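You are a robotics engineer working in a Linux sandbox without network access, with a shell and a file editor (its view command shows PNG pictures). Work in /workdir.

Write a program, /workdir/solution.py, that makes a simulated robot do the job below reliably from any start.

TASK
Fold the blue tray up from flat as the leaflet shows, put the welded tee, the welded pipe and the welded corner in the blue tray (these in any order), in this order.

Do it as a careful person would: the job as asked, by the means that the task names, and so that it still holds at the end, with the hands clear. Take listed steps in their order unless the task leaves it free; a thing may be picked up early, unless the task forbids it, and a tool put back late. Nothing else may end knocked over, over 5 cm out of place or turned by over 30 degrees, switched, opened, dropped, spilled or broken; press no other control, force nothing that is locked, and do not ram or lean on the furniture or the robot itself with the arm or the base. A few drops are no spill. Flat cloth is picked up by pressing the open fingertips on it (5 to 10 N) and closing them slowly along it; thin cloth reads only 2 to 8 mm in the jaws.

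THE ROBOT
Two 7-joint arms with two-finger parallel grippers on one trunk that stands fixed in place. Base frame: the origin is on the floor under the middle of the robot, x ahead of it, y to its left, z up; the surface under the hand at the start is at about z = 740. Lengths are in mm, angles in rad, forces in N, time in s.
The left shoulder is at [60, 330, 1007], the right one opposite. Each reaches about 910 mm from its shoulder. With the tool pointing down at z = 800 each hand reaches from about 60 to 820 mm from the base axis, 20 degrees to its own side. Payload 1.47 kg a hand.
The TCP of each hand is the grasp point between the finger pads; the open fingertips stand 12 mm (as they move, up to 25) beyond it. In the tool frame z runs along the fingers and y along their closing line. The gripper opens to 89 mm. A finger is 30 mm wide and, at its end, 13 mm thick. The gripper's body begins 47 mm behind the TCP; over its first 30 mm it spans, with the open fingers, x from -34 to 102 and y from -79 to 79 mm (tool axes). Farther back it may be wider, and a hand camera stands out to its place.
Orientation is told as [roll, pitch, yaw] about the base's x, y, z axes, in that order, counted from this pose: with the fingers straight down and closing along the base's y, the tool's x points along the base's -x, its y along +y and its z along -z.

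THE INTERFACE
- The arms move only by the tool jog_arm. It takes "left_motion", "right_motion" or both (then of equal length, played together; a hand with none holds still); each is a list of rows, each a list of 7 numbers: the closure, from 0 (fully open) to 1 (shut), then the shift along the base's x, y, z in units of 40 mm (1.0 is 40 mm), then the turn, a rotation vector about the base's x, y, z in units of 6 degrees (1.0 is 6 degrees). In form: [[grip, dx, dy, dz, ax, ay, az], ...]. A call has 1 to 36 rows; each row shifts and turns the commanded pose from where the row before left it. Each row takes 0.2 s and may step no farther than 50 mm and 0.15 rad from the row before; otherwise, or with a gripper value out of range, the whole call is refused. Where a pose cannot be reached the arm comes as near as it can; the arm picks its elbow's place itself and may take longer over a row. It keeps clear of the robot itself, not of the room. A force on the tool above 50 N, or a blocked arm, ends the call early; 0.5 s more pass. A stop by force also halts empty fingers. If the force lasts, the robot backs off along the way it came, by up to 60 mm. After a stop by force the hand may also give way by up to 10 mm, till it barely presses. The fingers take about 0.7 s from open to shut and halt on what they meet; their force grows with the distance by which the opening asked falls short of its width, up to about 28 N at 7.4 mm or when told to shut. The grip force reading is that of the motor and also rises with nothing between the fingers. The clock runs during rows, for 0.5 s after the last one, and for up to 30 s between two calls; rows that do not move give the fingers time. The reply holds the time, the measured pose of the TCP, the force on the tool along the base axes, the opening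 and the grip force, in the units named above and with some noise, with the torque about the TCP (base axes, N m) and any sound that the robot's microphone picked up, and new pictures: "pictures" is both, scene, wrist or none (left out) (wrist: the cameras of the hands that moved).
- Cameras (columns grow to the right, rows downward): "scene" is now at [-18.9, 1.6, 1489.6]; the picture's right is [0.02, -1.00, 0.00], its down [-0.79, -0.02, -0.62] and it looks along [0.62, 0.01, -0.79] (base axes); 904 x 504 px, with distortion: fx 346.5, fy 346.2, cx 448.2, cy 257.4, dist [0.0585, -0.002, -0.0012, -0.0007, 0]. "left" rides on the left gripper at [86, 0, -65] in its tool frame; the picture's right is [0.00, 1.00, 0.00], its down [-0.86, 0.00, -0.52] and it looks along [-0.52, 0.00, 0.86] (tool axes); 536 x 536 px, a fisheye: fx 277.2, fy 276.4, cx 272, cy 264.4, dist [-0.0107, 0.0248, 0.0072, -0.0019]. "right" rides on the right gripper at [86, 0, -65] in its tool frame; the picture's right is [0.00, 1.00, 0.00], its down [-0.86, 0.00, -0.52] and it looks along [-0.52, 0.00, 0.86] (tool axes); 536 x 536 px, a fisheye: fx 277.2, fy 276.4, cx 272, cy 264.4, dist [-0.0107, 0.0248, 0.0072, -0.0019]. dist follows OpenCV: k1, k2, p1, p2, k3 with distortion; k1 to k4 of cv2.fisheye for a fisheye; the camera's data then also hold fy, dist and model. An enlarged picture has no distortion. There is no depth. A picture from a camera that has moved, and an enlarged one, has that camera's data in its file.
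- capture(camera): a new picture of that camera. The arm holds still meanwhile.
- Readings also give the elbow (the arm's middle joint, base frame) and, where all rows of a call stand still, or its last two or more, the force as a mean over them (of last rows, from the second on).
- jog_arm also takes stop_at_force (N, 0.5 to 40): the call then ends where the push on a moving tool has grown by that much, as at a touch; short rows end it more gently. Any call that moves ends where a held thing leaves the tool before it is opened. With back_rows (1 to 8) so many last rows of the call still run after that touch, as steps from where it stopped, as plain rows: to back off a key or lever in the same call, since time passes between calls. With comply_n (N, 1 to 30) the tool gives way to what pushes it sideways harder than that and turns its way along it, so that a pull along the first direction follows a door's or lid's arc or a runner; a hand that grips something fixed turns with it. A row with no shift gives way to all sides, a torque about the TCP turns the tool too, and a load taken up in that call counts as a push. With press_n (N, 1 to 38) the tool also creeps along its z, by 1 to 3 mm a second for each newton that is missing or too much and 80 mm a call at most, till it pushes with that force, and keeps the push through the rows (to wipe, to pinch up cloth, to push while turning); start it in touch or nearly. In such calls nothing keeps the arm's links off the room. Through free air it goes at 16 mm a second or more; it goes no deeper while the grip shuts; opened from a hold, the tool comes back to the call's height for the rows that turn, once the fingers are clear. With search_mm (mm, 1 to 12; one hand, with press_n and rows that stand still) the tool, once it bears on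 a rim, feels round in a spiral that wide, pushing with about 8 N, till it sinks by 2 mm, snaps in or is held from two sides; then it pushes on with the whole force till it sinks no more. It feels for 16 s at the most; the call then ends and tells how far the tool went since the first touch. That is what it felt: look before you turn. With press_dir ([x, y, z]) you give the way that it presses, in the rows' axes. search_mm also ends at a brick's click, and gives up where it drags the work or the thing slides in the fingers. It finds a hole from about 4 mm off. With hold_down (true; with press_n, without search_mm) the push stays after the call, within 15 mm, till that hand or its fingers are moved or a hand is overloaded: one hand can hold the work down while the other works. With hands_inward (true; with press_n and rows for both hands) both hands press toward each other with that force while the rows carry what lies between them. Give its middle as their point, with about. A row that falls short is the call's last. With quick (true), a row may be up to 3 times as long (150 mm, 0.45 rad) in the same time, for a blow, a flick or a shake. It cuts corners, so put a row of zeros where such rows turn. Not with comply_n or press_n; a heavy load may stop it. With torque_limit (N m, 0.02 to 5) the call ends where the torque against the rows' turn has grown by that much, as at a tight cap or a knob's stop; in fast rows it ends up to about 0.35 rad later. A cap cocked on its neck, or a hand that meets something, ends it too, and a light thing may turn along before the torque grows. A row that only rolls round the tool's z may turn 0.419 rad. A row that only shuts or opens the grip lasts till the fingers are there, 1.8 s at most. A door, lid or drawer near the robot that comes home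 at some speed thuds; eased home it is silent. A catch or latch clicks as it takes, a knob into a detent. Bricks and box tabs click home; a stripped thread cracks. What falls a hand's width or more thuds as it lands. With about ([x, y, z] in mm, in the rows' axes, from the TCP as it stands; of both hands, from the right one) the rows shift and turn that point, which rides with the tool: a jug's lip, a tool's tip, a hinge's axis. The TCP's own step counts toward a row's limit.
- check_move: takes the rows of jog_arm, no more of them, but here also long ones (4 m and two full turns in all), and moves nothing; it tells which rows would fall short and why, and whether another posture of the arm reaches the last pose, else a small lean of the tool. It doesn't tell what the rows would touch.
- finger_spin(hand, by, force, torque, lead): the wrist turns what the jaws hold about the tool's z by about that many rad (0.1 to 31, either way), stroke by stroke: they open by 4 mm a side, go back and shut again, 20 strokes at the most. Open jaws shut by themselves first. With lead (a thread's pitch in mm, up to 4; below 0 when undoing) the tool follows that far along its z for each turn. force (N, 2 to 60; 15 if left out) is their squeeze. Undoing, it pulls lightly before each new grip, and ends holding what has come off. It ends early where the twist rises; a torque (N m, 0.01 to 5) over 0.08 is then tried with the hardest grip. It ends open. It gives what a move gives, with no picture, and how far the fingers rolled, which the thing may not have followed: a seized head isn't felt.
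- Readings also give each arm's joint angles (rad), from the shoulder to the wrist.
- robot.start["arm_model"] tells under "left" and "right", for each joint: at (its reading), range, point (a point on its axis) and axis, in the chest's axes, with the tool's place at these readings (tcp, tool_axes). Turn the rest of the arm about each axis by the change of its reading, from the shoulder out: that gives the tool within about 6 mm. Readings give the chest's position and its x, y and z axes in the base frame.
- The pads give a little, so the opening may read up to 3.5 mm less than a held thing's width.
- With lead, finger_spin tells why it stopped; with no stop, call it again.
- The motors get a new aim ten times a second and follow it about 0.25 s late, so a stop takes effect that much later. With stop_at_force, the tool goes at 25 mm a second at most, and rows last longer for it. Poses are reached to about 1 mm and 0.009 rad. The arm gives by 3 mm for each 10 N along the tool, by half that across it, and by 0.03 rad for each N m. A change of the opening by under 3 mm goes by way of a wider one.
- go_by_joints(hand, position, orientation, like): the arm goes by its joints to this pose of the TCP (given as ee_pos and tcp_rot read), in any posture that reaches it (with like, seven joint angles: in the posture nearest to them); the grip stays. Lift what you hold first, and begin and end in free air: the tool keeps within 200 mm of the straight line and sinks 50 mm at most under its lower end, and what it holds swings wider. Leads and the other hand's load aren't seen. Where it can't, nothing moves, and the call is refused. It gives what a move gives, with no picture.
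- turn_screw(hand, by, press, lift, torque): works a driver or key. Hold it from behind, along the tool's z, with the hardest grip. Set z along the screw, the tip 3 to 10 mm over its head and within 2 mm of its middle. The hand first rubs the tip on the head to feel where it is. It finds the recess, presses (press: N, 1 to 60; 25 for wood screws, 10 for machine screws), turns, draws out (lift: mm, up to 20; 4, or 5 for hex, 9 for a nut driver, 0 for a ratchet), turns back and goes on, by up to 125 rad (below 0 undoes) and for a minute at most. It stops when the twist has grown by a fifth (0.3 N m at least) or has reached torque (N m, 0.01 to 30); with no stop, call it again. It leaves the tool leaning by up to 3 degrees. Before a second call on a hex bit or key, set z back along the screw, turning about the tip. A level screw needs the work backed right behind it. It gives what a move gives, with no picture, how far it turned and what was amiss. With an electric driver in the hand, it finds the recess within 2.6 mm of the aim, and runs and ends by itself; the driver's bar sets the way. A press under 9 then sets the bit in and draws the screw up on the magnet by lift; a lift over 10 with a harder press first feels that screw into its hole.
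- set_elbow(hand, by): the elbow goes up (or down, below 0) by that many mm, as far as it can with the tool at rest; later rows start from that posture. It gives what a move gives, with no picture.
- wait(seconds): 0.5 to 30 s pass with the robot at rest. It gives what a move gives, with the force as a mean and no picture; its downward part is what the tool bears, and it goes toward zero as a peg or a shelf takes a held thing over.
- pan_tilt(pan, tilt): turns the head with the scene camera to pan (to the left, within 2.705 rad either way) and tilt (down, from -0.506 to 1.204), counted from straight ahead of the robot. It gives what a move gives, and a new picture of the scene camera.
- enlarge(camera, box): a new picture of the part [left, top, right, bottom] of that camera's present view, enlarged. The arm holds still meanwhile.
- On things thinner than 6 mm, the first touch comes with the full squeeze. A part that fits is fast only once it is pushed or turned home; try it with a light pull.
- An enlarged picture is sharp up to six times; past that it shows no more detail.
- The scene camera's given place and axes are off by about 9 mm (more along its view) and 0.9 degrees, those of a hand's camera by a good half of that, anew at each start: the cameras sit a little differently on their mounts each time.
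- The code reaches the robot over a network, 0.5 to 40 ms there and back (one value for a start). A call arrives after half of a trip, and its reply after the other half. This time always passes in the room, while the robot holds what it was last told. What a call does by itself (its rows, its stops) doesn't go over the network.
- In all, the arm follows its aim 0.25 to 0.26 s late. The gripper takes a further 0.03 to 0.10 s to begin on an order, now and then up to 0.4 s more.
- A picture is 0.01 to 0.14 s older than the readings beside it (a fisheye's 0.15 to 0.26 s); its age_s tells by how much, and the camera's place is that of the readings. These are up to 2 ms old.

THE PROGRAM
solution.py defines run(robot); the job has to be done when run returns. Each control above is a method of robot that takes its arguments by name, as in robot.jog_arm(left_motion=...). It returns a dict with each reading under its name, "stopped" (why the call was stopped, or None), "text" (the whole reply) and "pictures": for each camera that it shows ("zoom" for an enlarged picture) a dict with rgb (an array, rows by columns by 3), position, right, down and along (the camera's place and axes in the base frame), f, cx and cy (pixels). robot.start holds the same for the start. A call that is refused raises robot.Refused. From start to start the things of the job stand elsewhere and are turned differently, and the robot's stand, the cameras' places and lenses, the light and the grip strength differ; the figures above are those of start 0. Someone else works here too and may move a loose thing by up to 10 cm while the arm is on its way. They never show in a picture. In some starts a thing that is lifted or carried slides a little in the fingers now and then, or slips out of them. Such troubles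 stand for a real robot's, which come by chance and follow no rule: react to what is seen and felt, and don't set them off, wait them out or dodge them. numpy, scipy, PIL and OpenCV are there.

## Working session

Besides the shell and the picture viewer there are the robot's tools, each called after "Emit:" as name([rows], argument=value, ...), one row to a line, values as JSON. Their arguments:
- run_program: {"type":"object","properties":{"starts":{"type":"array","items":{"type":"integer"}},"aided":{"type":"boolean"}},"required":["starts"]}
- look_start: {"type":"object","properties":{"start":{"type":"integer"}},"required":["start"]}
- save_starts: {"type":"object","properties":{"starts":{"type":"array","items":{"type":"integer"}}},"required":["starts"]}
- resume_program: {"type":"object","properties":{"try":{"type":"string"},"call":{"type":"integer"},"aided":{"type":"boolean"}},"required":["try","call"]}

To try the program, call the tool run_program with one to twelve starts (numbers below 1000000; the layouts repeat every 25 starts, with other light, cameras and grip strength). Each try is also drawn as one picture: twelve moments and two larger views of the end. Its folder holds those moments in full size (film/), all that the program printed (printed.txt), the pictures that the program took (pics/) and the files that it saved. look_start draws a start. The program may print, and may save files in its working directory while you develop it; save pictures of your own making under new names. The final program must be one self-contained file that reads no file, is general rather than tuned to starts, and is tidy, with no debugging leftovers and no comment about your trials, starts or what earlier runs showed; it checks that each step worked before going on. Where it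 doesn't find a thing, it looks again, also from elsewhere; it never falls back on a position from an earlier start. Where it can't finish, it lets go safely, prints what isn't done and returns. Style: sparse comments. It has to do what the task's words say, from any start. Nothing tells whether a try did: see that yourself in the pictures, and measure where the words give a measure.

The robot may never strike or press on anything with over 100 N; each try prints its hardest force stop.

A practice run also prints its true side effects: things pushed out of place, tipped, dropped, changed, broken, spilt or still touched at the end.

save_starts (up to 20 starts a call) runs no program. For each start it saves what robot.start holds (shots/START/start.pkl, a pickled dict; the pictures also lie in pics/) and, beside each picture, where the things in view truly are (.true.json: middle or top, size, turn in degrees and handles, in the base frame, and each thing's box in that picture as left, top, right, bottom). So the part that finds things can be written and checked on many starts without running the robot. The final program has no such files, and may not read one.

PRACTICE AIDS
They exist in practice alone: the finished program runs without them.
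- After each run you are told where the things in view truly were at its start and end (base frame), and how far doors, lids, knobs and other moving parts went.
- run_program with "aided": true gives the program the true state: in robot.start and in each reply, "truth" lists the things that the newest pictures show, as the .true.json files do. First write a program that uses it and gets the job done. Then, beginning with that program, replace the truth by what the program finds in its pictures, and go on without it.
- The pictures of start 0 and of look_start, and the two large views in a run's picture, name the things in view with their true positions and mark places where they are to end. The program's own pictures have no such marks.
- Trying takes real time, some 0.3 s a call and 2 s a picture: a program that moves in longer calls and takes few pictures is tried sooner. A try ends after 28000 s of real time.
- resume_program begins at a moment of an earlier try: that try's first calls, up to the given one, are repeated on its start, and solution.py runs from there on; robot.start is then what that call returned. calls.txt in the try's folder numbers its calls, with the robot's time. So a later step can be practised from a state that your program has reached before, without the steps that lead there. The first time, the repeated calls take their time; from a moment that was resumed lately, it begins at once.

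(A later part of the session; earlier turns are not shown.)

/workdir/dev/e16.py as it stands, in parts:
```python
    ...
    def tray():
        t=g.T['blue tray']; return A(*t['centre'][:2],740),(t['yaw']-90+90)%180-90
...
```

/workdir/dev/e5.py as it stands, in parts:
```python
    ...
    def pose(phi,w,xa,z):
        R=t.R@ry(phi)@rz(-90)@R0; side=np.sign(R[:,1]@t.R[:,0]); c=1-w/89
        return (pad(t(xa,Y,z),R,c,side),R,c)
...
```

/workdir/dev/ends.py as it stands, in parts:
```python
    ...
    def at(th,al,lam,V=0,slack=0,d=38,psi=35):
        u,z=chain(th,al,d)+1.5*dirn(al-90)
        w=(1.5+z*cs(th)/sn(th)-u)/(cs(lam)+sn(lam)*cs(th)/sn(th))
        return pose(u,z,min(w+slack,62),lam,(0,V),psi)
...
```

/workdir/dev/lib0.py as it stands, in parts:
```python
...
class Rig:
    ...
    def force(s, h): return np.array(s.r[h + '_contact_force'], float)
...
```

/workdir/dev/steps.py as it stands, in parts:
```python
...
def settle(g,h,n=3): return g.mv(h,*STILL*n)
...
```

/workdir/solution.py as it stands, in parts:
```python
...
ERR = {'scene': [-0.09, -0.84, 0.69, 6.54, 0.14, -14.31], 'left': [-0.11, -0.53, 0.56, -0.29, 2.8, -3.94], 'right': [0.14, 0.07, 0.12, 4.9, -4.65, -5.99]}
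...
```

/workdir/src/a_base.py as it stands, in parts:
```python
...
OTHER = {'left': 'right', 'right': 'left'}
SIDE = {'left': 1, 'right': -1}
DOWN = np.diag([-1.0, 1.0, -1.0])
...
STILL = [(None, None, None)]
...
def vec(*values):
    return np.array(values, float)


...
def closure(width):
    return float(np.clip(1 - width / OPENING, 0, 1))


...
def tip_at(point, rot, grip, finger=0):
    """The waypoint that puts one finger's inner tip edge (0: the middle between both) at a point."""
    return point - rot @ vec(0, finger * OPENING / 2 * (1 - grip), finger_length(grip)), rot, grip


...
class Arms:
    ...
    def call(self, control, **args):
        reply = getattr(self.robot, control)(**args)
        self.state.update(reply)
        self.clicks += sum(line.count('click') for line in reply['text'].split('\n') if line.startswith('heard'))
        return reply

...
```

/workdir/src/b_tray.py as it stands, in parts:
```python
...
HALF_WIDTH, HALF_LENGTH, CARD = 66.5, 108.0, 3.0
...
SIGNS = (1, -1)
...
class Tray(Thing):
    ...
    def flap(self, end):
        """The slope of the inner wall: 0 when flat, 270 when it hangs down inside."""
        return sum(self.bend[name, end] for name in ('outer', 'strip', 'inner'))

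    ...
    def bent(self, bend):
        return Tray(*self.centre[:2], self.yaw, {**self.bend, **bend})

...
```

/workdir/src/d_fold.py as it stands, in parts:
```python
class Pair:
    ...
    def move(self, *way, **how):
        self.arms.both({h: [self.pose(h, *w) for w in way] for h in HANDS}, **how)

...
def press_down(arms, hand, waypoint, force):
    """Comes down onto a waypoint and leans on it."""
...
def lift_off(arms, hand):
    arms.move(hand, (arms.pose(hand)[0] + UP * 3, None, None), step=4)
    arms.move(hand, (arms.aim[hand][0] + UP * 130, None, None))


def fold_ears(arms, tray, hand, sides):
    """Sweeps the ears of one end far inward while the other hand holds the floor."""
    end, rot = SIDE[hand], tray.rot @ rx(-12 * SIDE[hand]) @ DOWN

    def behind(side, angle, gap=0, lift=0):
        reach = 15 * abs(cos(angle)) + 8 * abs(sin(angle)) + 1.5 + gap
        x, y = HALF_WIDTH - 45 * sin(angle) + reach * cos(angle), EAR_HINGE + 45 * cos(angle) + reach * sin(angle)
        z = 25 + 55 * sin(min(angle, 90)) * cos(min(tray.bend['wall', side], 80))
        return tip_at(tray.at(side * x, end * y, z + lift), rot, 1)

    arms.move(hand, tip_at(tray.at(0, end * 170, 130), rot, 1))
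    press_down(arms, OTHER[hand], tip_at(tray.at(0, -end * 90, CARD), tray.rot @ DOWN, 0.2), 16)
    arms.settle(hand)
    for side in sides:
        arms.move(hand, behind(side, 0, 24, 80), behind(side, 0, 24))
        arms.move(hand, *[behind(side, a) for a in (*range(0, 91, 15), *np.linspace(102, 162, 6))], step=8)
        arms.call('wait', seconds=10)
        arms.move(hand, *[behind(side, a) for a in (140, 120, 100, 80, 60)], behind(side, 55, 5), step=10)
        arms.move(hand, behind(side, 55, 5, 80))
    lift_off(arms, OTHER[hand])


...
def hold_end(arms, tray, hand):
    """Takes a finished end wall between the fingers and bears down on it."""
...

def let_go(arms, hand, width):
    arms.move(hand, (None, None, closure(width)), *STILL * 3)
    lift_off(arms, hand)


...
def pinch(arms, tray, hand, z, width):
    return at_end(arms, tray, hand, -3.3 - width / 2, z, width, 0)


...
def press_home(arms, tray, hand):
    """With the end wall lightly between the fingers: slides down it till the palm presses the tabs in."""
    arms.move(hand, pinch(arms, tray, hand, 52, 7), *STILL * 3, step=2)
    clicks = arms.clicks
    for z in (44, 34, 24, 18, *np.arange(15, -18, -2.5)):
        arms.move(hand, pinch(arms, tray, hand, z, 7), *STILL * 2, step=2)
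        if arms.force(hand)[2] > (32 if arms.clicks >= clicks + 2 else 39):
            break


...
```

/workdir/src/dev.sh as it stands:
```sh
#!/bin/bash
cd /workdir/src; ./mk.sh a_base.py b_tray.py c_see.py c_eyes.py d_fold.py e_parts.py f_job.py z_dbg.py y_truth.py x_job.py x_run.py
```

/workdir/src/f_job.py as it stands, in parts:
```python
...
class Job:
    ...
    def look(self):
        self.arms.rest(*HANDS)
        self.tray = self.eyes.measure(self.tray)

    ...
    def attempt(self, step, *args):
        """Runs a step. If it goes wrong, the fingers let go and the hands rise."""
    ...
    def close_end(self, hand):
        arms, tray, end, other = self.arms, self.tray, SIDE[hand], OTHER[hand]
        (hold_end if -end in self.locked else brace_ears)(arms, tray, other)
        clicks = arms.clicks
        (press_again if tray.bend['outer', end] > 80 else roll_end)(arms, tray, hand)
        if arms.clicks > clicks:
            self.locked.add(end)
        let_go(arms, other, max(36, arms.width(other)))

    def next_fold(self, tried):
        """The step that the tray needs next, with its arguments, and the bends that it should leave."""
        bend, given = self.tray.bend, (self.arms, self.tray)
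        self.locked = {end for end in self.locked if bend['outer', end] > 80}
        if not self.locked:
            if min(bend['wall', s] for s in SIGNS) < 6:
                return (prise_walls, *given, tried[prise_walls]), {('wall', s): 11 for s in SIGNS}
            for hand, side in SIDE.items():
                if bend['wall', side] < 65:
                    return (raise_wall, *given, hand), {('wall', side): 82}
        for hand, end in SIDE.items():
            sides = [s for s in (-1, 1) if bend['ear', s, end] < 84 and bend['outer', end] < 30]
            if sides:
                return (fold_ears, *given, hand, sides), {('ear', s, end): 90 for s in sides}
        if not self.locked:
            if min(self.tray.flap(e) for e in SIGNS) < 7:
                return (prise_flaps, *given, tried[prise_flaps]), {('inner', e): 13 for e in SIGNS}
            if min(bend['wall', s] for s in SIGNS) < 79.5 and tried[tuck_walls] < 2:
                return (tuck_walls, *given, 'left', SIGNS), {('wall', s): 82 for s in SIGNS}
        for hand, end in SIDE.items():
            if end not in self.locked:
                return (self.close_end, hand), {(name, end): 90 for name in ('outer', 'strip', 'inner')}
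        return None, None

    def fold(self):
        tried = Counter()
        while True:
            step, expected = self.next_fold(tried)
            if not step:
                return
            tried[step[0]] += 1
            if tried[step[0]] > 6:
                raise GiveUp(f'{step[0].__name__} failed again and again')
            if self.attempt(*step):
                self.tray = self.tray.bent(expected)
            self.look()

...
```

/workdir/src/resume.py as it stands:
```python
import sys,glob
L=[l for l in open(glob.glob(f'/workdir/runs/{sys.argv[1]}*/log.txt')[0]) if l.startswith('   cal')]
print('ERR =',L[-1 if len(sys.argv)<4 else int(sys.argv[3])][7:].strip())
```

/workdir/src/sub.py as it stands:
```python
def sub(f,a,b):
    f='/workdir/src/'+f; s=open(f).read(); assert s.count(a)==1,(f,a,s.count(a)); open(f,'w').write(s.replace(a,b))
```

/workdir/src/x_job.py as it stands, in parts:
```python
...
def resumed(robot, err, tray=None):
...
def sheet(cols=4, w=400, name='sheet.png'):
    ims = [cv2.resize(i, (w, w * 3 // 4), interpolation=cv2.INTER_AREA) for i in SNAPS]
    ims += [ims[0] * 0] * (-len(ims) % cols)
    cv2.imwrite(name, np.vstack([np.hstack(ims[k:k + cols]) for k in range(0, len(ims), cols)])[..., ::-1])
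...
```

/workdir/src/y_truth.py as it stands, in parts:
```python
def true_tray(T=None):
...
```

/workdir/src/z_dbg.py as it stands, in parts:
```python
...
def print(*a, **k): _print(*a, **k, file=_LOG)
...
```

```bash
cd /workdir/src; python3 - <<'E'
from sub import sub
sub('d_fold.py','''    """With the end wall lightly between the fingers: slides down it till the palm presses the tabs in."""
    arms.move(hand, pinch(arms, tray, hand, 52, 7), *STILL * 3, step=2)
    clicks = arms.clicks
    for z in (44, 34, 24, 18, *np.arange(15, -18, -2.5)):
        arms.move(hand, pinch(arms, tray, hand, z, 7), *STILL * 2, step=2)
        if arms.force(hand)[2] > (32 if arms.clicks >= clicks + 2 else 39):
            break
''','''    """Slides the fingers down the end wall till the palm presses the tabs in; they ease as the load grows."""
    width, clicks = 7, arms.clicks
    arms.move(hand, pinch(arms, tray, hand, 52, width), *STILL * 3, step=2)
    for z in (44, 34, 24, 18, *np.arange(15, -18, -2.5)):
        arms.move(hand, pinch(arms, tray, hand, z, width), *STILL * 2, step=2)
        load, home = arms.force(hand)[2], arms.clicks >= clicks + 2
        if load > (32 if home else 39):
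            break
        if z < 15 and not home:
            width = max(width, 13.5 if load > 28 else 10.2 if load > 19 else 0)
''')
sub('d_fold.py','''    press_down(arms, OTHER[hand], tip_at(tray.at(0, -end * 90, CARD), tray.rot @ DOWN, 0.2), 16)
    arms.settle(hand)
''','''    if tray.bend['outer', -end] > 80:
        hold_end(arms, tray, OTHER[hand])
    else:
        press_down(arms, OTHER[hand], tip_at(tray.at(0, -end * 90, CARD), tray.rot @ DOWN, 0.2), 16)
    arms.settle(hand)
''')
sub('d_fold.py','''        arms.move(hand, behind(side, 55, 5, 80))
    lift_off(arms, OTHER[hand])''','''        arms.move(hand, behind(side, 55, 5, 80))
    let_go(arms, OTHER[hand])''')
sub('d_fold.py','''def let_go(arms, hand, width):
    arms.move(hand, (None, None, closure(width)), *STILL * 3)
''','''def let_go(arms, hand):
    if arms.width(hand) < 36:
        arms.move(hand, (None, None, closure(36)), *STILL * 3)
''')
sub('f_job.py',"let_go(arms, other, max(36, arms.width(other)))","let_go(arms, other)")
sub('f_job.py','''        if not self.locked:
            if min(bend['wall', s] for s in SIGNS) < 6:''','''        ends = [((self.close_end, hand), {(name, end): 90 for name in ('outer', 'strip', 'inner')}, end)
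                for hand, end in SIDE.items() if end not in self.locked]
        for step, expected, end in ends:
            if bend['outer', end] > 25:
                return step, expected
        if not self.locked:
            if min(bend['wall', s] for s in SIGNS) < 6:''')
sub('f_job.py','''            sides = [s for s in (-1, 1) if bend['ear', s, end] < 84 and bend['outer', end] < 30]
            if sides:''','''            sides = [s for s in (-1, 1) if bend['ear', s, end] < (84 if tried[fold_ears] < 6 else 70)]
            if sides:''')
sub('f_job.py','''        for hand, end in SIDE.items():
            if end not in self.locked:
                return (self.close_end, hand), {(name, end): 90 for name in ('outer', 'strip', 'inner')}
        return None, None''','''        return ends[0][:2] if ends else (None, None)''')
sub('f_job.py',"if tried[step[0]] > 6:","if tried[step[0]] > 8:")
E
cat > x_run.py <<E
$(python3 resume.py 063_start27 266)
def MAIN(robot):
    job = resumed(robot, ERR, (483.4, 45.0, 1.7, 76, 77, 90, 89, 94, 87, 0, 0, 0, 0, 0, 0))
    job.look(); job.fold()
    job.attempt(fold_ears, job.arms, job.tray, 'left', [])
E
./dev.sh
```

```text
(no output)
```

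Emit:
resume_program(try="063_start27", call=265)

```text
start 27: the program ran to its end; ended at 1113 s after 306 calls; force stops 0; side effects: none; picture: runs/071_start27/film.png
truly, at the start (base frame, mm): blue tray middle [664.0, 166.0, 741.0], turned -86.0 degrees; welded tee middle [454.0, 110.0, 758.0], turned 80.0 degrees; blue tray inside top [668.0, 166.0, 743.0], turned -86.0 degrees; welded pipe middle [439.0, -338.0, 760.0], turned -121.0 degrees; welded corner middle [540.0, -497.0, 758.0], turned -152.0 degrees; blue tray front wall middle [566.0, 158.0, 741.0], turned to 0.0 degrees (shut 90.0, open 0.0); blue tray left front ear middle [557.0, 293.0, 741.0], turned to 0.0 degrees (shut 90.0, open 0.0); blue tray right front ear middle [578.0, 24.0, 741.0], turned to 0.0 degrees (shut 90.0, open 0.0); blue tray left outer wall middle [653.0, 305.0, 741.0], turned to 0.0 degrees (shut 90.0, open 0.0); blue tray left wall top middle [651.0, 340.0, 741.0], turned to 0.0 degrees (shut 90.0, open 0.0); blue tray left inner wall middle [648.0, 374.0, 741.0], turned to 0.0 degrees (shut 90.0, open 0.0); blue tray right outer wall middle [675.0, 26.0, 741.0], turned to 0.0 degrees (shut 90.0, open 0.0); blue tray right inner wall middle [680.0, -43.0, 741.0], turned to 0.0 degrees (shut 90.0, open 0.0); blue tray right wall top middle [677.0, -9.0, 741.0], turned to 0.0 degrees (shut 90.0, open 0.0)
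truly, at the end (base frame, mm): blue tray middle [479.0, 54.0, 741.0], turned -90.0 degrees; welded tee middle [600.0, -291.0, 758.0], turned 35.0 degrees; blue tray inside top [483.0, 54.0, 743.0], turned -90.0 degrees; welded pipe middle [439.0, -338.0, 760.0], turned -121.0 degrees; welded corner middle [540.0, -497.0, 758.0], turned -152.0 degrees; blue tray left wall top middle [478.0, 159.0, 805.0], turned to 82.3 degrees (shut 90.0, open 0.0); blue tray right wall top middle [479.0, -51.0, 805.0], turned to 82.9 degrees (shut 90.0, open 0.0); blue tray left outer wall middle [478.0, 163.0, 773.0], turned to 89.6 degrees (shut 90.0, open 0.0); blue tray left inner wall middle [478.0, 156.0, 774.0], turned to 97.0 degrees (shut 90.0, open 0.0); blue tray left back ear middle [516.0, 159.0, 773.0], turned to 89.6 degrees (shut 90.0, open 0.0); blue tray left front ear middle [442.0, 159.0, 772.0], turned to 89.6 degrees (shut 90.0, open 0.0); blue tray right inner wall middle [479.0, -47.0, 774.0], turned to 96.4 degrees (shut 90.0, open 0.0); blue tray right outer wall middle [479.0, -54.0, 773.0], turned to 89.6 degrees (shut 90.0, open 0.0); blue tray right back ear middle [517.0, -51.0, 773.0], turned to 89.6 degrees (shut 90.0, open 0.0); blue tray right front ear middle [442.0, -51.0, 772.0], turned to 89.6 degrees (shut 90.0, open 0.0); blue tray front wall middle [412.0, 54.0, 773.0], turned to 89.9 degrees (shut 90.0, open 0.0)
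truly, parts that move: blue tray front wall turns from 90 (shut) to 0 (open) degrees: 0 at the start, 0 to 92 on the way, 89.9 at the end; blue tray left front ear turns from 90 (shut) to 0 (open) degrees: 0 at the start, 0 to 91 on the way, 89.6 at the end; blue tray right front ear turns from 90 (shut) to 0 (open) degrees: 0 at the start, 0 to 162.1 on the way, 89.6 at the end; blue tray left outer wall turns from 90 (shut) to 0 (open) degrees: 0 at the start, -0.1 to 90.5 on the way, 89.6 at the end; blue tray left wall top turns from 90 (shut) to 0 (open) degrees: 0 at the start, -0.2 to 87.9 on the way, 82.3 at the end; blue tray left inner wall turns from 90 (shut) to 0 (open) degrees: 0 at the start, 0 to 135.2 on the way, 97 at the end; blue tray right outer wall turns from 90 (shut) to 0 (open) degrees: 0 at the start, -0.1 to 90.5 on the way, 89.6 at the end; blue tray right inner wall turns from 90 (shut) to 0 (open) degrees: 0 at the start, 0 to 137.4 on the way, 96.4 at the end
>> 296 fold_ears left []
```

```bash
cd /workdir; cut -c1-150 runs/071_start27/log.txt | head -30; awk '$1>=71 && $1<=80' runs/071_start27/trace.txt | cut -c1-56;  awk '$1>=112 && $1<=124' runs/071_start27/trace.txt | sed 's/ l .* r / /; s/|.*//'
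```

```text
3 484.9 42.2 1.5 W 77 76 E+ 89 88 E- 92 88 F+ -0 -0 -0 F- 0 -0 1 
>> 3 prise_flaps 0
28 484.7 42.6 1.4 W 77 77 E+ 89 88 E- 92 92 F+ 0 1 12 F- 1 1 10 
>> 28 tuck_walls left
50 484.0 41.9 1.4 W 82 81 E+ 89 88 E- 91 91 F+ 0 3 10 F- 1 2 9 
>> 50 close_end left
   STOP 61 stopped in row 5 (left hand): the held thing left the tool; the commanded pose is now the measured one
  > 80 left hand out of reach, approached as far as the arm can: row 1 (row 1: the arm can't take that pose from this posture; short by 0.0 mm and 0.0
close_end: out of reach
95 483.2 48.3 1.3 W 82 82 E+ 89 91 E- 87 80 F+ 52 41 76 F- 2 1 9 
>> 95 close_end left
  > 125 left hand out of reach, approached as far as the arm can: row 1 (row 1: the arm can't take that pose from this posture; short by 0.0 mm and 0.
close_end: out of reach
140 483.3 53.1 1.0 W 82 82 E+ 90 91 E- 83 76 F+ 51 43 74 F- 1 1 9 
>> 140 close_end left
   STOP 153 stopped in row 6 (left hand): the held thing left the tool; the commanded pose is now the measured one
   STOP 156 stopped in row 4 (left hand): the held thing left the tool; the commanded pose is now the measured one
  > 167 heard: click, click
184 483.7 51.8 0.4 W 88 90 E+ 90 90 E- 86 74 F+ 90 90 90 F- -0 2 10 
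>> 184 fold_ears right [-1]
207 482.9 52.5 0.7 W 88 90 E+ 90 90 E- 85 97 F+ 90 90 90 F- 0 3 9 
>> 207 close_end right
252 480.2 54.0 0.4 W 88 89 E+ 90 90 E- 86 93 F+ 90 90 90 F- 52 31 92 
>> 252 close_end right
   STOP 266 stopped in row 5 (right hand): the held thing left the tool; the commanded pose is now the measured one
  > 278 heard: click, click
  > 291 right hand out of reach, approached as far as the arm can: row 8 (row 8: joint 1, 7 at its end (1 is at the shoulder); short by 14.0 mm and 0.
296 479.5 54.1 0.5 W 88 89 E+ 90 90 E- 90 90 F+ 89 90 90 F- 90 90 90 
>> 296 fold_ears left []
71 jog_ l [479.9 148.   49.3] [0.2 3.5 8.4] w10.1 r [481
72 jog_ l [479.6 148.1  46.1] [0.5 3.4 8.5] w9.5 r [481.
73 jog_ l [479.4 148.   44.5] [-0.1  6.3 11.4] w9.1 r [4
74 jog_ l [479.4 147.9  44. ] [-0.8  6.1 14.9] w9.1 r [4
75 jog_ l [479.4 147.6  43.4] [-0.8  5.8 19.7] w9.7 r [4
76 jog_ l [479.2 146.9  41.6] [-1.9  7.7 22.2] w11.3 r [
77 jog_ l [479.2 146.8  41.5] [-3.9  9.6 30.8] w10.7 r [
78 jog_ l [479.3 145.6  41.2] [-4.5 11.3 35.5] w14.1 r [
79 jog_ l [479.4 145.4  41.1] [-6.3 11.9 40.8] w14.1 r [
80 jog_ l [479.8 145.2  42.2] [ 0.1 -0.8  1. ] w18.0 r [
112 jog_ [481.9 -61.6  76.2] [0.2 1.7 7.5] w75.3 
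113 jog_ [482.  -61.7  76.2] [0.2 1.  7.7] w75.9 
114 jog_ [482.  -61.9  76.1] [0.6 1.3 8. ] w75.9 
115 jog_ [482.1 -61.9  76.1] [0.7 0.7 8.1] w75.9 
116 jog_ [482.1 -62.   76.1] [0.5 1.  7.6] w75.9 
117 jog_ [482.1 -62.   76.1] [0.7 0.3 8.6] w75.9 
118 jog_ [482.  -62.1  76.1] [0.3 0.2 8.4] w75.9 
119 jog_ [482.  -62.1  76.1] [0.1 0.4 8.9] w75.9 
120 jog_ [481.8 -62.3  76.4] [ 0.4 -0.6  7.6] w75.9 
121 jog_ [481.8 -62.3  76.5] [0.  0.4 8.1] w75.9 
122 jog_ [481.7 -62.4  76.5] [0.5 0.  8.6] w75.9 
123 jog_ [481.7 -62.5  76.4] [0.4 0.1 8.2] w75.6 
124 jog_ [481.6 -62.5  76.4] [1.1 0.3 6.7] w75.6 
```

```bash
cd /workdir; T=runs/071_start27/trace.txt; L() { awk -v a=$1 -v b=$2 '$1>=a && $1<=b' $T | sed 's/ r .*|/ |/; s/\] \[[^]]*\]$/]/; s/jog_ //'; echo; }; R() { awk -v a=$1 -v b=$2 '$1>=a && $1<=b' $T | sed 's/ l .* r / /; s/| \[[^]]*\]/|/; s/jog_ //'; echo; }; L 79 80; L 116 125;  L 161 170; R 229 238; R 273 281; grep "out of reach" runs/071_start27/log.txt | head -1
```

```text
79 l [479.4 145.4  41.1] [-6.3 11.9 40.8] w14.1 | [-0.9  0.7  1.3  2.5 -1.9  0.8 -1.2]
80 l [479.8 145.2  42.2] [ 0.1 -0.8  1. ] w18.0 | [-0.9  0.7  1.3  2.5 -1.9  0.7 -1.2]

116 l [479.  153.   49.5] [-0.6  3.5 13.1] w9.1 | [-0.9  0.7  1.4  2.5 -2.   0.8 -1.2]
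117 l [479.  152.8  47.1] [-0.3  3.  13.2] w9.1 | [-0.9  0.7  1.3  2.5 -2.   0.8 -1.2]
118 l [478.9 152.9  45.1] [-0.7  4.2 15.6] w9.5 | [-0.9  0.7  1.3  2.5 -2.   0.8 -1.2]
119 l [478.9 152.9  44.7] [-0.7  6.8 20. ] w9.5 | [-0.9  0.7  1.3  2.5 -2.   0.8 -1.2]
120 l [478.5 152.3  42.7] [-0.9  4.9 21.6] w10.3 | [-0.9  0.7  1.3  2.5 -2.   0.8 -1.2]
121 l [478.5 152.2  42.4] [-4.3  7.3 26.9] w10.7 | [-0.9  0.7  1.3  2.5 -2.   0.8 -1.2]
122 l [478.3 152.   41.8] [-4.5  9.7 31.1] w10.7 | [-0.9  0.7  1.3  2.5 -2.   0.8 -1.2]
123 l [478.3 151.5  41. ] [-6.2 10.4 37.4] w14.0 | [-0.9  0.7  1.3  2.5 -2.   0.8 -1.2]
124 l [478.3 151.2  40.7] [-6.3 12.8 42.8] w14.0 | [-0.9  0.7  1.3  2.5 -2.   0.8 -1.2]
125 l [479.  150.9  42.1] [0.7 0.4 1.4] w18.3 | [-0.9  0.7  1.3  2.5 -1.9  0.8 -1.3]

161 l [478.4 157.4  54.7] [0.5 2.4 5.2] w9.3 | [-1.   0.7  1.4  2.5 -1.9  0.8 -1.2]
162 l [478.3 157.3  49. ] [0.  2.  4.7] w9.3 | [-0.9  0.7  1.3  2.5 -2.   0.8 -1.2]
163 l [478.1 157.6  46.6] [ 1.3 -0.3  5. ] w9.7 | [-0.9  0.7  1.3  2.5 -2.   0.8 -1.2]
164 l [477.7 157.4  44.2] [-1.2  1.3  7.6] w9.7 | [-0.9  0.7  1.3  2.5 -2.   0.8 -1.2]
165 l [477.9 157.2  43.4] [-1.5  4.8 11.9] w9.7 | [-0.9  0.7  1.3  2.5 -2.   0.8 -1.2]
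166 l [477.9 157.3  42.8] [-2.1  3.6 16.1] w9.7 | [-0.9  0.7  1.3  2.5 -2.   0.8 -1.2]
167 l [477.8 157.3  41.5] [-3.3  3.8 20.4] w9.7 | [-0.9  0.7  1.3  2.5 -2.   0.8 -1.2]
168 l [477.8 157.1  41.2] [-3.6  4.8 24.6] w9.7 | [-0.9  0.7  1.3  2.5 -2.   0.8 -1.2]
169 l [478.1 156.7  40.6] [-5.1  7.7 30.5] w9.7 | [-0.9  0.7  1.3  2.5 -2.   0.8 -1.2]
170 l [478.1 156.5  40.1] [-5.9  8.6 35.1] w9.7 | [-0.9  0.7  1.3  2.5 -2.   0.8 -1.2]

229 [482.4 -53.   45.4] [ 0.  -0.4  6. ] w9.7 | [ 1.7  0.6 -0.9  2.5  0.5 -0.1 -2.7]
230 [482.3 -53.1  44.2] [ 0.1 -1.1  9.5] w9.7 | [ 1.7  0.6 -0.8  2.5  0.5 -0.1 -2.7]
231 [482.2 -53.1  43.8] [-2.1 -1.3 13.4] w9.7 | [ 1.7  0.6 -0.8  2.5  0.5 -0.1 -2.7]
232 [482.3 -53.1  43.1] [-3.4 -1.  19.8] w9.7 | [ 1.7  0.6 -0.8  2.5  0.5 -0.1 -2.7]
233 [482.  -52.5  41.8] [-4.9 -2.9 22.1] w10.8 | [ 1.6  0.6 -0.8  2.5  0.5 -0.1 -2.7]
234 [482.  -52.5  41.5] [-4.5 -2.  27.2] w10.8 | [ 1.6  0.6 -0.8  2.5  0.5 -0.1 -2.7]
235 [481.9 -52.2  41.1] [-8.2 -3.5 32.2] w10.8 | [ 1.6  0.6 -0.8  2.5  0.5 -0.1 -2.7]
236 [482.  -51.8  41. ] [-8.2 -4.1 35.8] w13.0 | [ 1.6  0.6 -0.8  2.5  0.5 -0.1 -2.7]
237 [481.8 -51.8  40.7] [-9.5 -4.9 41. ] w13.3 | [ 1.6  0.6 -0.8  2.5  0.5 -0.1 -2.7]
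238 [483.4 -52.3  42.7] [-1.3 -0.6  1.8] w18.4 | [ 1.6  0.5 -0.8  2.5  0.5 -0.1 -2.7]

273 [477.5 -51.3  49. ] [ 1.1 -2.1  5.1] w9.2 | [ 1.7  0.6 -0.9  2.5  0.5 -0.1 -2.7]
274 [477.9 -51.3  46. ] [ 1.  -1.4  5.1] w9.2 | [ 1.7  0.6 -0.9  2.5  0.5 -0.1 -2.7]
275 [477.9 -51.4  44.3] [-0.7 -2.8  8.4] w9.2 | [ 1.7  0.6 -0.9  2.5  0.5 -0.1 -2.7]
276 [477.9 -51.3  43.9] [-1.7 -2.8 12.7] w9.2 | [ 1.7  0.6 -0.9  2.5  0.5 -0.1 -2.7]
277 [477.9 -51.1  42.8] [-1.7 -3.7 16.8] w9.6 | [ 1.7  0.6 -0.8  2.5  0.5 -0.1 -2.7]
278 [477.7 -51.   41.5] [-3.2 -4.2 17.7] w9.6 | [ 1.7  0.6 -0.8  2.5  0.5 -0.1 -2.7]
279 [477.7 -50.9  41.1] [-4.7 -4.9 24.9] w9.6 | [ 1.7  0.6 -0.8  2.5  0.5 -0.1 -2.7]
280 [478.  -51.1  40.7] [-6.4 -5.6 28.5] w9.6 | [ 1.7  0.6 -0.8  2.5  0.5 -0.1 -2.7]
281 [478.1 -51.   40.2] [-7.  -6.6 32.6] w9.6 | [ 1.7  0.6 -0.8  2.5  0.5 -0.1 -2.7]

  > 80 left hand out of reach, approached as far as the arm can: row 1 (row 1: the arm can't take that pose from this posture; short by 0.0 mm and 0.052 rad)
```

```bash
cd /workdir; python3 -c "
import cv2
im=cv2.imread('runs/069_start27/sheet.png'); print(im.shape); cv2.imwrite('pics/m.png', im[225:675])"
```

```text
(900, 1800, 3)
```

View /workdir/pics/m.png

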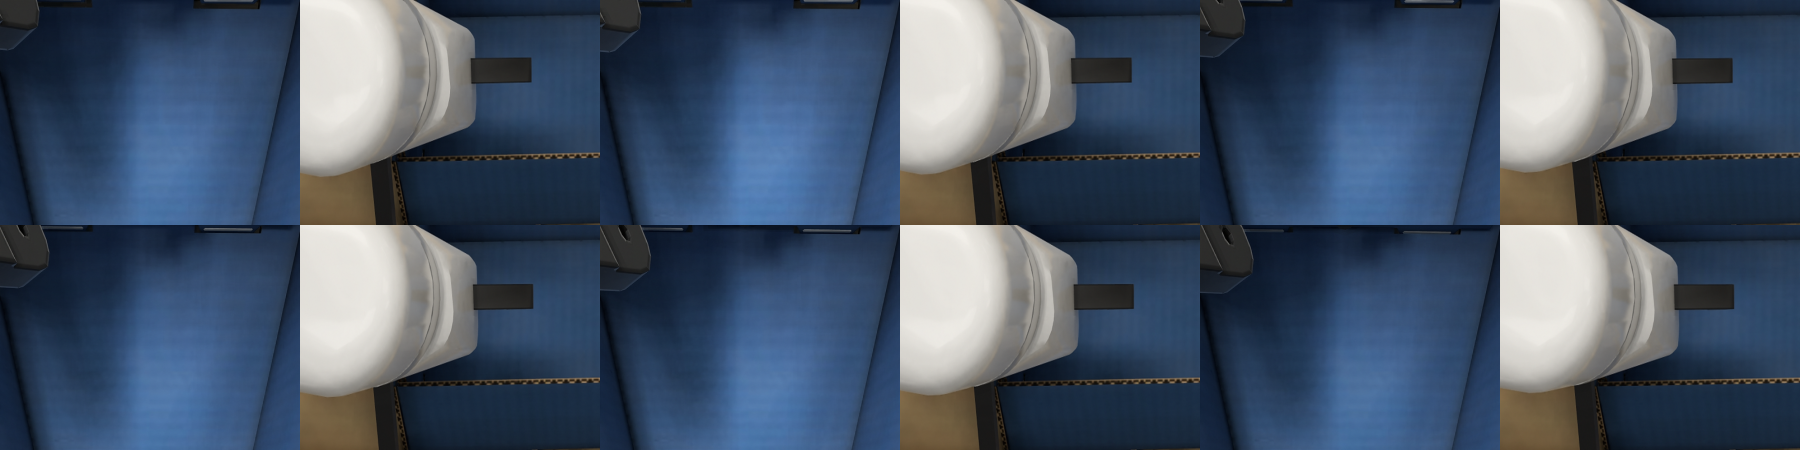

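```bash
cd /workdir/src; cat > x_run.py <<E
$(python3 resume.py 063_start27 266)
def press_home(arms, tray, hand):
    arms.move(hand, pinch(arms, tray, hand, 52, 7), *STILL * 3, step=2)
    clicks = arms.clicks; e = SIDE[hand]
    for z in (44, 34, 24, 18):
        arms.move(hand, pinch(arms, tray, hand, z, 7), *STILL * 2, step=2)
    for w, dy, top in OPTS[hand]:
        print('try', w, dy)
        def P(z):
            p, r, g = pinch(arms, tray, hand, z, w); return p + tray.rot @ vec(0, SIDE[hand] * dy, 0), r, g
        arms.move(hand, P(20), *STILL * 4, step=2)
        for z in np.arange(12.5, -18, -2.5):
            arms.move(hand, P(z), *STILL * 2, step=2)
            arms.call('capture', camera='scene'); b = true_tray()
            print('   ', arms.pose(hand)[0] - (0, 0, 740), arms.force(hand), 'w', arms.width(hand), '%.1f %.1f %.1f |' % (b.bend['outer', e], b.bend['strip', e], b.flap(e)), ' '.join('%.1f' % b.bend[k] for k in (('ear', 1, e), ('ear', -1, e), ('wall', 1), ('wall', -1))), '| %d %d %d' % (*b.centre[:2], b.yaw), arms.clicks - clicks)
            if arms.force(hand)[2] > top: break
        if arms.clicks > clicks: break
OPTS = {'left': [(12, 0, 30), (10.2, 0, 30), (9, 0, 30), (7, 0, 36)], 'right': [(0, 0, 36), (4, 0, 36), (7, 0, 36), (9, 0, 36)]}
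def MAIN(robot):
    job = resumed(robot, ERR, (483.4, 45.0, 1.7, 76, 77, 90, 89, 94, 87, 0, 0, 0, 0, 0, 0))
    job.look()
    for _ in range(4):
        step, exp = job.next_fold(Counter())
        if not step: break
        job.attempt(*step); job.tray = job.tray.bent(exp); job.look()
E
./dev.sh
```

```text
(no output)
```

Emit:
resume_program(try="063_start27", call=265, aided=true)

```text
start 27: the program ran to its end; ended at 863 s after 215 calls; force stops 0; side effects: none; picture: runs/072_start27/film.png
truly, at the start (base frame, mm): blue tray middle [664.0, 166.0, 741.0], turned -86.0 degrees; welded tee middle [454.0, 110.0, 758.0], turned 80.0 degrees; blue tray inside top [668.0, 166.0, 743.0], turned -86.0 degrees; welded pipe middle [439.0, -338.0, 760.0], turned -121.0 degrees; welded corner middle [540.0, -497.0, 758.0], turned -152.0 degrees; blue tray front wall middle [566.0, 158.0, 741.0], turned to 0.0 degrees (shut 90.0, open 0.0); blue tray left front ear middle [557.0, 293.0, 741.0], turned to 0.0 degrees (shut 90.0, open 0.0); blue tray right front ear middle [578.0, 24.0, 741.0], turned to 0.0 degrees (shut 90.0, open 0.0); blue tray left outer wall middle [653.0, 305.0, 741.0], turned to 0.0 degrees (shut 90.0, open 0.0); blue tray left wall top middle [651.0, 340.0, 741.0], turned to 0.0 degrees (shut 90.0, open 0.0); blue tray left inner wall middle [648.0, 374.0, 741.0], turned to 0.0 degrees (shut 90.0, open 0.0); blue tray right outer wall middle [675.0, 26.0, 741.0], turned to 0.0 degrees (shut 90.0, open 0.0); blue tray right inner wall middle [680.0, -43.0, 741.0], turned to 0.0 degrees (shut 90.0, open 0.0); blue tray right wall top middle [677.0, -9.0, 741.0], turned to 0.0 degrees (shut 90.0, open 0.0)
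truly, at the end (base frame, mm): blue tray middle [486.0, 45.0, 741.0], turned -90.0 degrees; welded tee middle [600.0, -291.0, 758.0], turned 35.0 degrees; blue tray inside top [490.0, 45.0, 743.0], turned -90.0 degrees; welded pipe middle [439.0, -338.0, 760.0], turned -121.0 degrees; welded corner middle [540.0, -497.0, 758.0], turned -152.0 degrees; blue tray left wall top middle [486.0, 151.0, 805.0], turned to 84.7 degrees (shut 90.0, open 0.0); blue tray left outer wall middle [486.0, 154.0, 773.0], turned to 89.6 degrees (shut 90.0, open 0.0); blue tray left front ear middle [448.0, 151.0, 773.0], turned to 89.6 degrees (shut 90.0, open 0.0); blue tray left inner wall middle [486.0, 147.0, 774.0], turned to 94.6 degrees (shut 90.0, open 0.0); blue tray right inner wall middle [485.0, -163.0, 748.0], turned to 12.1 degrees (shut 90.0, open 0.0); blue tray left back ear middle [524.0, 150.0, 774.0], turned to 89.6 degrees (shut 90.0, open 0.0); blue tray right wall top middle [486.0, -129.0, 742.0], turned to -0.5 degrees (shut 90.0, open 0.0)
truly, parts that move: blue tray front wall turns from 90 (shut) to 0 (open) degrees: 0 at the start, 0 to 92 on the way, 88.2 at the end; blue tray left front ear turns from 90 (shut) to 0 (open) degrees: 0 at the start, 0 to 90.2 on the way, 89.6 at the end; blue tray right front ear turns from 90 (shut) to 0 (open) degrees: 0 at the start, 0 to 90.8 on the way, 81.6 at the end; blue tray left outer wall turns from 90 (shut) to 0 (open) degrees: 0 at the start, -0.1 to 90.5 on the way, 89.6 at the end; blue tray left wall top turns from 90 (shut) to 0 (open) degrees: 0 at the start, -0.2 to 86 on the way, 84.7 at the end; blue tray left inner wall turns from 90 (shut) to 0 (open) degrees: 0 at the start, 0 to 135.3 on the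 way, 94.6 at the end; blue tray right outer wall turns from 90 (shut) to 0 (open) degrees: 0 at the start, -0.1 to 2 on the way, 0.4 at the end; blue tray right inner wall turns from 90 (shut) to 0 (open) degrees: 0 at the start, 0 to 33.6 on the way, 12.1 at the end
214 486.4 45.8 -0.2 W 87 88 E+ 90 90 E- 91 84 F+ 89 90 90 F- -0 2 11 | 486.0 45.0 0.0 W 86 88 E+ 90 90 E- 89 82 F+ 90 85 95 F- 0 -0 12
```

```bash
cd /workdir; awk '/^try/{f=1} /^>>/{f=0; print} f' runs/072_start27/log.txt | cut -c1-120 | head -80
```

```text
>> 3 prise_flaps 0
>> 28 tuck_walls left
>> 50 close_end left
try 12 0
    [477.4 148.9  44.8] [-1.5  1.5  7. ] w 12.9 90.4 52.9 265.6 | 90.0 90.0 92.1 91.4 | 484 46 2 0
    [477.4 148.9  44.3] [-3.4  3.6 12.3] w 12.9 90.4 53.7 265.7 | 90.0 90.0 92.1 91.4 | 484 46 2 0
    [477.6 148.8  43.1] [-4.6  4.8 17.2] w 12.9 90.4 59.6 265.8 | 90.0 90.0 92.1 91.3 | 484 46 2 0
    [477.4 148.4  42.8] [-3.8  5.4 22.7] w 13.3 90.3 65.2 265.7 | 89.9 89.9 92.1 91.3 | 484 46 2 0
    [477.4 148.4  42.4] [-5.5  7.6 27.5] w 13.3 90.2 66.3 265.6 | 89.8 89.8 92.1 91.3 | 484 46 2 0
    [477.4 148.4  41.6] [-6.3 10.2 36.8] w 13.3 90.1 67.9 265.4 | 89.7 89.7 92.1 91.3 | 484 46 2 0
try 10.2 0
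    [477.5 149.3  44.2] [-2.6  4.1  5.7] w 11.2 90.4 61.7 268.0 | 90.0 90.0 92.1 91.4 | 484 46 2 0
    [477.4 149.4  43.5] [-2.4  3.3 10.7] w 11.2 90.4 64.1 268.0 | 90.0 90.0 92.1 91.4 | 484 46 2 0
    [477.4 149.3  43.1] [-4.3  6.9 17. ] w 11.4 90.4 64.8 267.8 | 89.9 89.9 92.1 91.4 | 484 45 2 0
    [477.6 149.   42.8] [-5.1  7.  21.8] w 11.4 90.3 65.5 267.6 | 89.9 89.9 92.1 91.4 | 484 45 2 0
    [477.6 148.8  42.4] [-6.   9.1 28. ] w 11.4 90.2 66.6 267.4 | 89.8 89.8 92.1 91.3 | 484 45 2 0
    [477.6 148.6  41.9] [-6.4 10.8 33.1] w 12.0 90.1 67.8 267.2 | 89.7 89.7 92.1 91.3 | 484 45 2 0
try 9 0
    [478.2 149.3  42.6] [-0.7  3.6  1.3] w 9.6 90.1 67.1 270.0 | 89.7 89.7 92.1 91.3 | 484 44 1 0
    [478.4 149.3  42.2] [1.3 3.6 6.9] w 9.6 90.1 67.1 270.0 | 89.7 89.7 92.1 91.3 | 484 44 1 0
    [478.4 149.2  42.1] [-0.1  6.1 13.3] w 9.6 90.1 67.1 270.0 | 89.7 89.7 92.1 91.3 | 484 44 1 0
    [478.4 149.1  42.1] [-3.   7.4 19.1] w 9.6 90.1 67.1 270.0 | 89.7 89.7 92.1 91.3 | 484 44 1 0
    [478.2 149.   42.1] [-4.   8.8 24.7] w 9.6 90.1 67.2 270.0 | 89.7 89.7 92.1 91.3 | 484 44 1 0
    [478.3 148.9  42. ] [-5.8 11.3 31.9] w 9.6 90.1 67.7 270.1 | 89.7 89.7 92.1 91.3 | 484 44 1 0
try 7 0
    [477.4 149.3  43. ] [-0.1  3.1  0.4] w 9.7 90.1 67.1 270.0 | 89.7 89.7 92.1 91.3 | 484 44 1 0
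    [478.  149.4  42.4] [0.  2.7 4. ] w 9.7 90.1 67.1 270.0 | 89.7 89.7 92.1 91.3 | 484 44 1 0
    [478.  149.3  42.4] [-3.1  6.2 11. ] w 9.7 90.1 67.1 270.0 | 89.7 89.7 92.1 91.3 | 484 44 1 0
    [478.1 149.2  42.3] [-4.4  8.2 19.2] w 9.7 90.1 67.1 270.0 | 89.7 89.7 92.1 91.3 | 484 44 1 0
    [478.1 149.1  42.3] [-5.9  9.6 25.3] w 9.7 90.1 67.3 270.1 | 89.7 89.7 92.1 91.3 | 484 44 1 0
    [478.2 149.   42.2] [-7.1 11.4 29.8] w 9.7 90.1 67.6 270.1 | 89.7 89.7 92.1 91.3 | 484 44 1 0
    [478.5 148.6  42.1] [-7.3 14.2 37.9] w 9.7 90.1 68.1 270.0 | 89.7 89.7 92.1 91.3 | 484 44 1 0
   STOP 129 stopped in row 2 (right hand): the held thing left the tool; the commanded pose is now the measured one
139 483.4 46.8 1.6 W 82 81 E+ 89 91 E- 89 88 F+ 52 44 71 F- 1 1 10 | 484.0 46.0 2.0 W 83 81 E+ 89 89 E- 89 86 F+ 52 37 7
>> 139 close_end left
try 12 0
    [476.2 150.8  44. ] [-2.   0.5  7.6] w 12.1 90.2 58.2 266.4 | 89.8 89.8 92.1 89.8 | 485 47 0 0
    [475.9 150.6  43.1] [-1.6  1.2 12.4] w 12.3 89.9 65.5 266.3 | 89.6 89.6 92.1 89.8 | 485 47 0 0
    [476.  150.6  42.4] [-1.9  1.9 14.8] w 12.3 89.7 70.3 266.1 | 89.6 89.6 92.1 89.8 | 485 47 0 0
    [475.9 150.4  42.1] [-3.1  4.5 22.1] w 12.3 89.9 69.9 266.3 | 89.6 89.6 92.1 89.7 | 486 47 0 0
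    [476.3 149.9  42. ] [-5.1  6.6 27.4] w 12.7 90.2 69.6 266.5 | 89.8 89.8 92.1 89.7 | 486 47 0 0
    [476.4 149.6  41.8] [-6.9  8.2 33.1] w 12.7 90.4 69.5 266.8 | 90.0 90.0 92.1 89.7 | 486 47 0 0
try 10.2 0
    [476.6 151.   43.9] [-0.1  3.5  4.4] w 10.9 90.4 63.3 268.7 | 90.0 90.0 92.1 89.7 | 486 47 0 0
    [476.5 150.7  43.3] [-2.3  3.3  9.1] w 10.9 90.4 66.5 268.5 | 90.0 90.0 92.1 89.7 | 486 47 0 0
    [476.4 150.6  42.4] [-4.1  6.  15.9] w 11.3 90.4 69.5 268.2 | 90.0 90.0 92.1 89.7 | 486 47 0 0
   STOP 181 stopped in row 4 (left hand): the held thing left the tool; the commanded pose is now the measured one
    [476.9 150.   42.4] [-5.2  4.3 25. ] w 11.2 90.2 69.8 268.1 | 89.8 89.8 92.1 88.3 | 486 46 0 0
    [476.9 149.7  42.2] [-6.6  7.3 32.6] w 11.2 90.4 69.4 268.3 | 90.0 90.0 92.1 88.2 | 486 46 0 0
try 9 0
    [477.4 151.3  43.8] [-2.8  4.1 10.1] w 10.0 90.4 68.2 270.3 | 90.0 90.0 92.1 88.2 | 486 47 0 0
    [477.7 151.1  43.1] [-3.5  3.5 11.7] w 10.4 90.4 73.6 270.3 | 90.0 90.0 92.1 88.2 | 486 47 0 0
  > 191 heard: click, click
    [477.6 150.7  41.8] [-4.   4.3 18.1] w 10.4 90.3 80.3 270.2 | 89.9 89.9 92.1 88.2 | 486 47 0 2
   STOP 193 stopped in row 3 (left hand): the held thing left the tool; the commanded pose is now the measured one
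   STOP 194 stopped in row 5 (left hand): the held thing left the tool; the commanded pose is now the measured one
    [477.9 150.   41.1] [-1.9  3.6 22.7] w 10.0 90.4 80.9 270.7 | 90.0 90.0 92.1 88.2 | 486 46 0 2
    [478.  149.8  40.3] [-2.5  5.2 27.2] w 10.4 90.4 85.7 270.8 | 90.0 90.0 92.1 88.2 | 486 46 0 2
    [478.1 149.7  40.1] [-3.2  5.1 30.3] w 10.4 90.4 86.0 270.8 | 90.0 90.0 92.1 88.1 | 486 46 0 2
214 486.4 45.8 -0.2 W 87 88 E+ 90 90 E- 91 84 F+ 89 90 90 F- -0 2 11 | 486.0 45.0 0.0 W 86 88 E+ 90 90 E- 89 82 F+ 90 85
```

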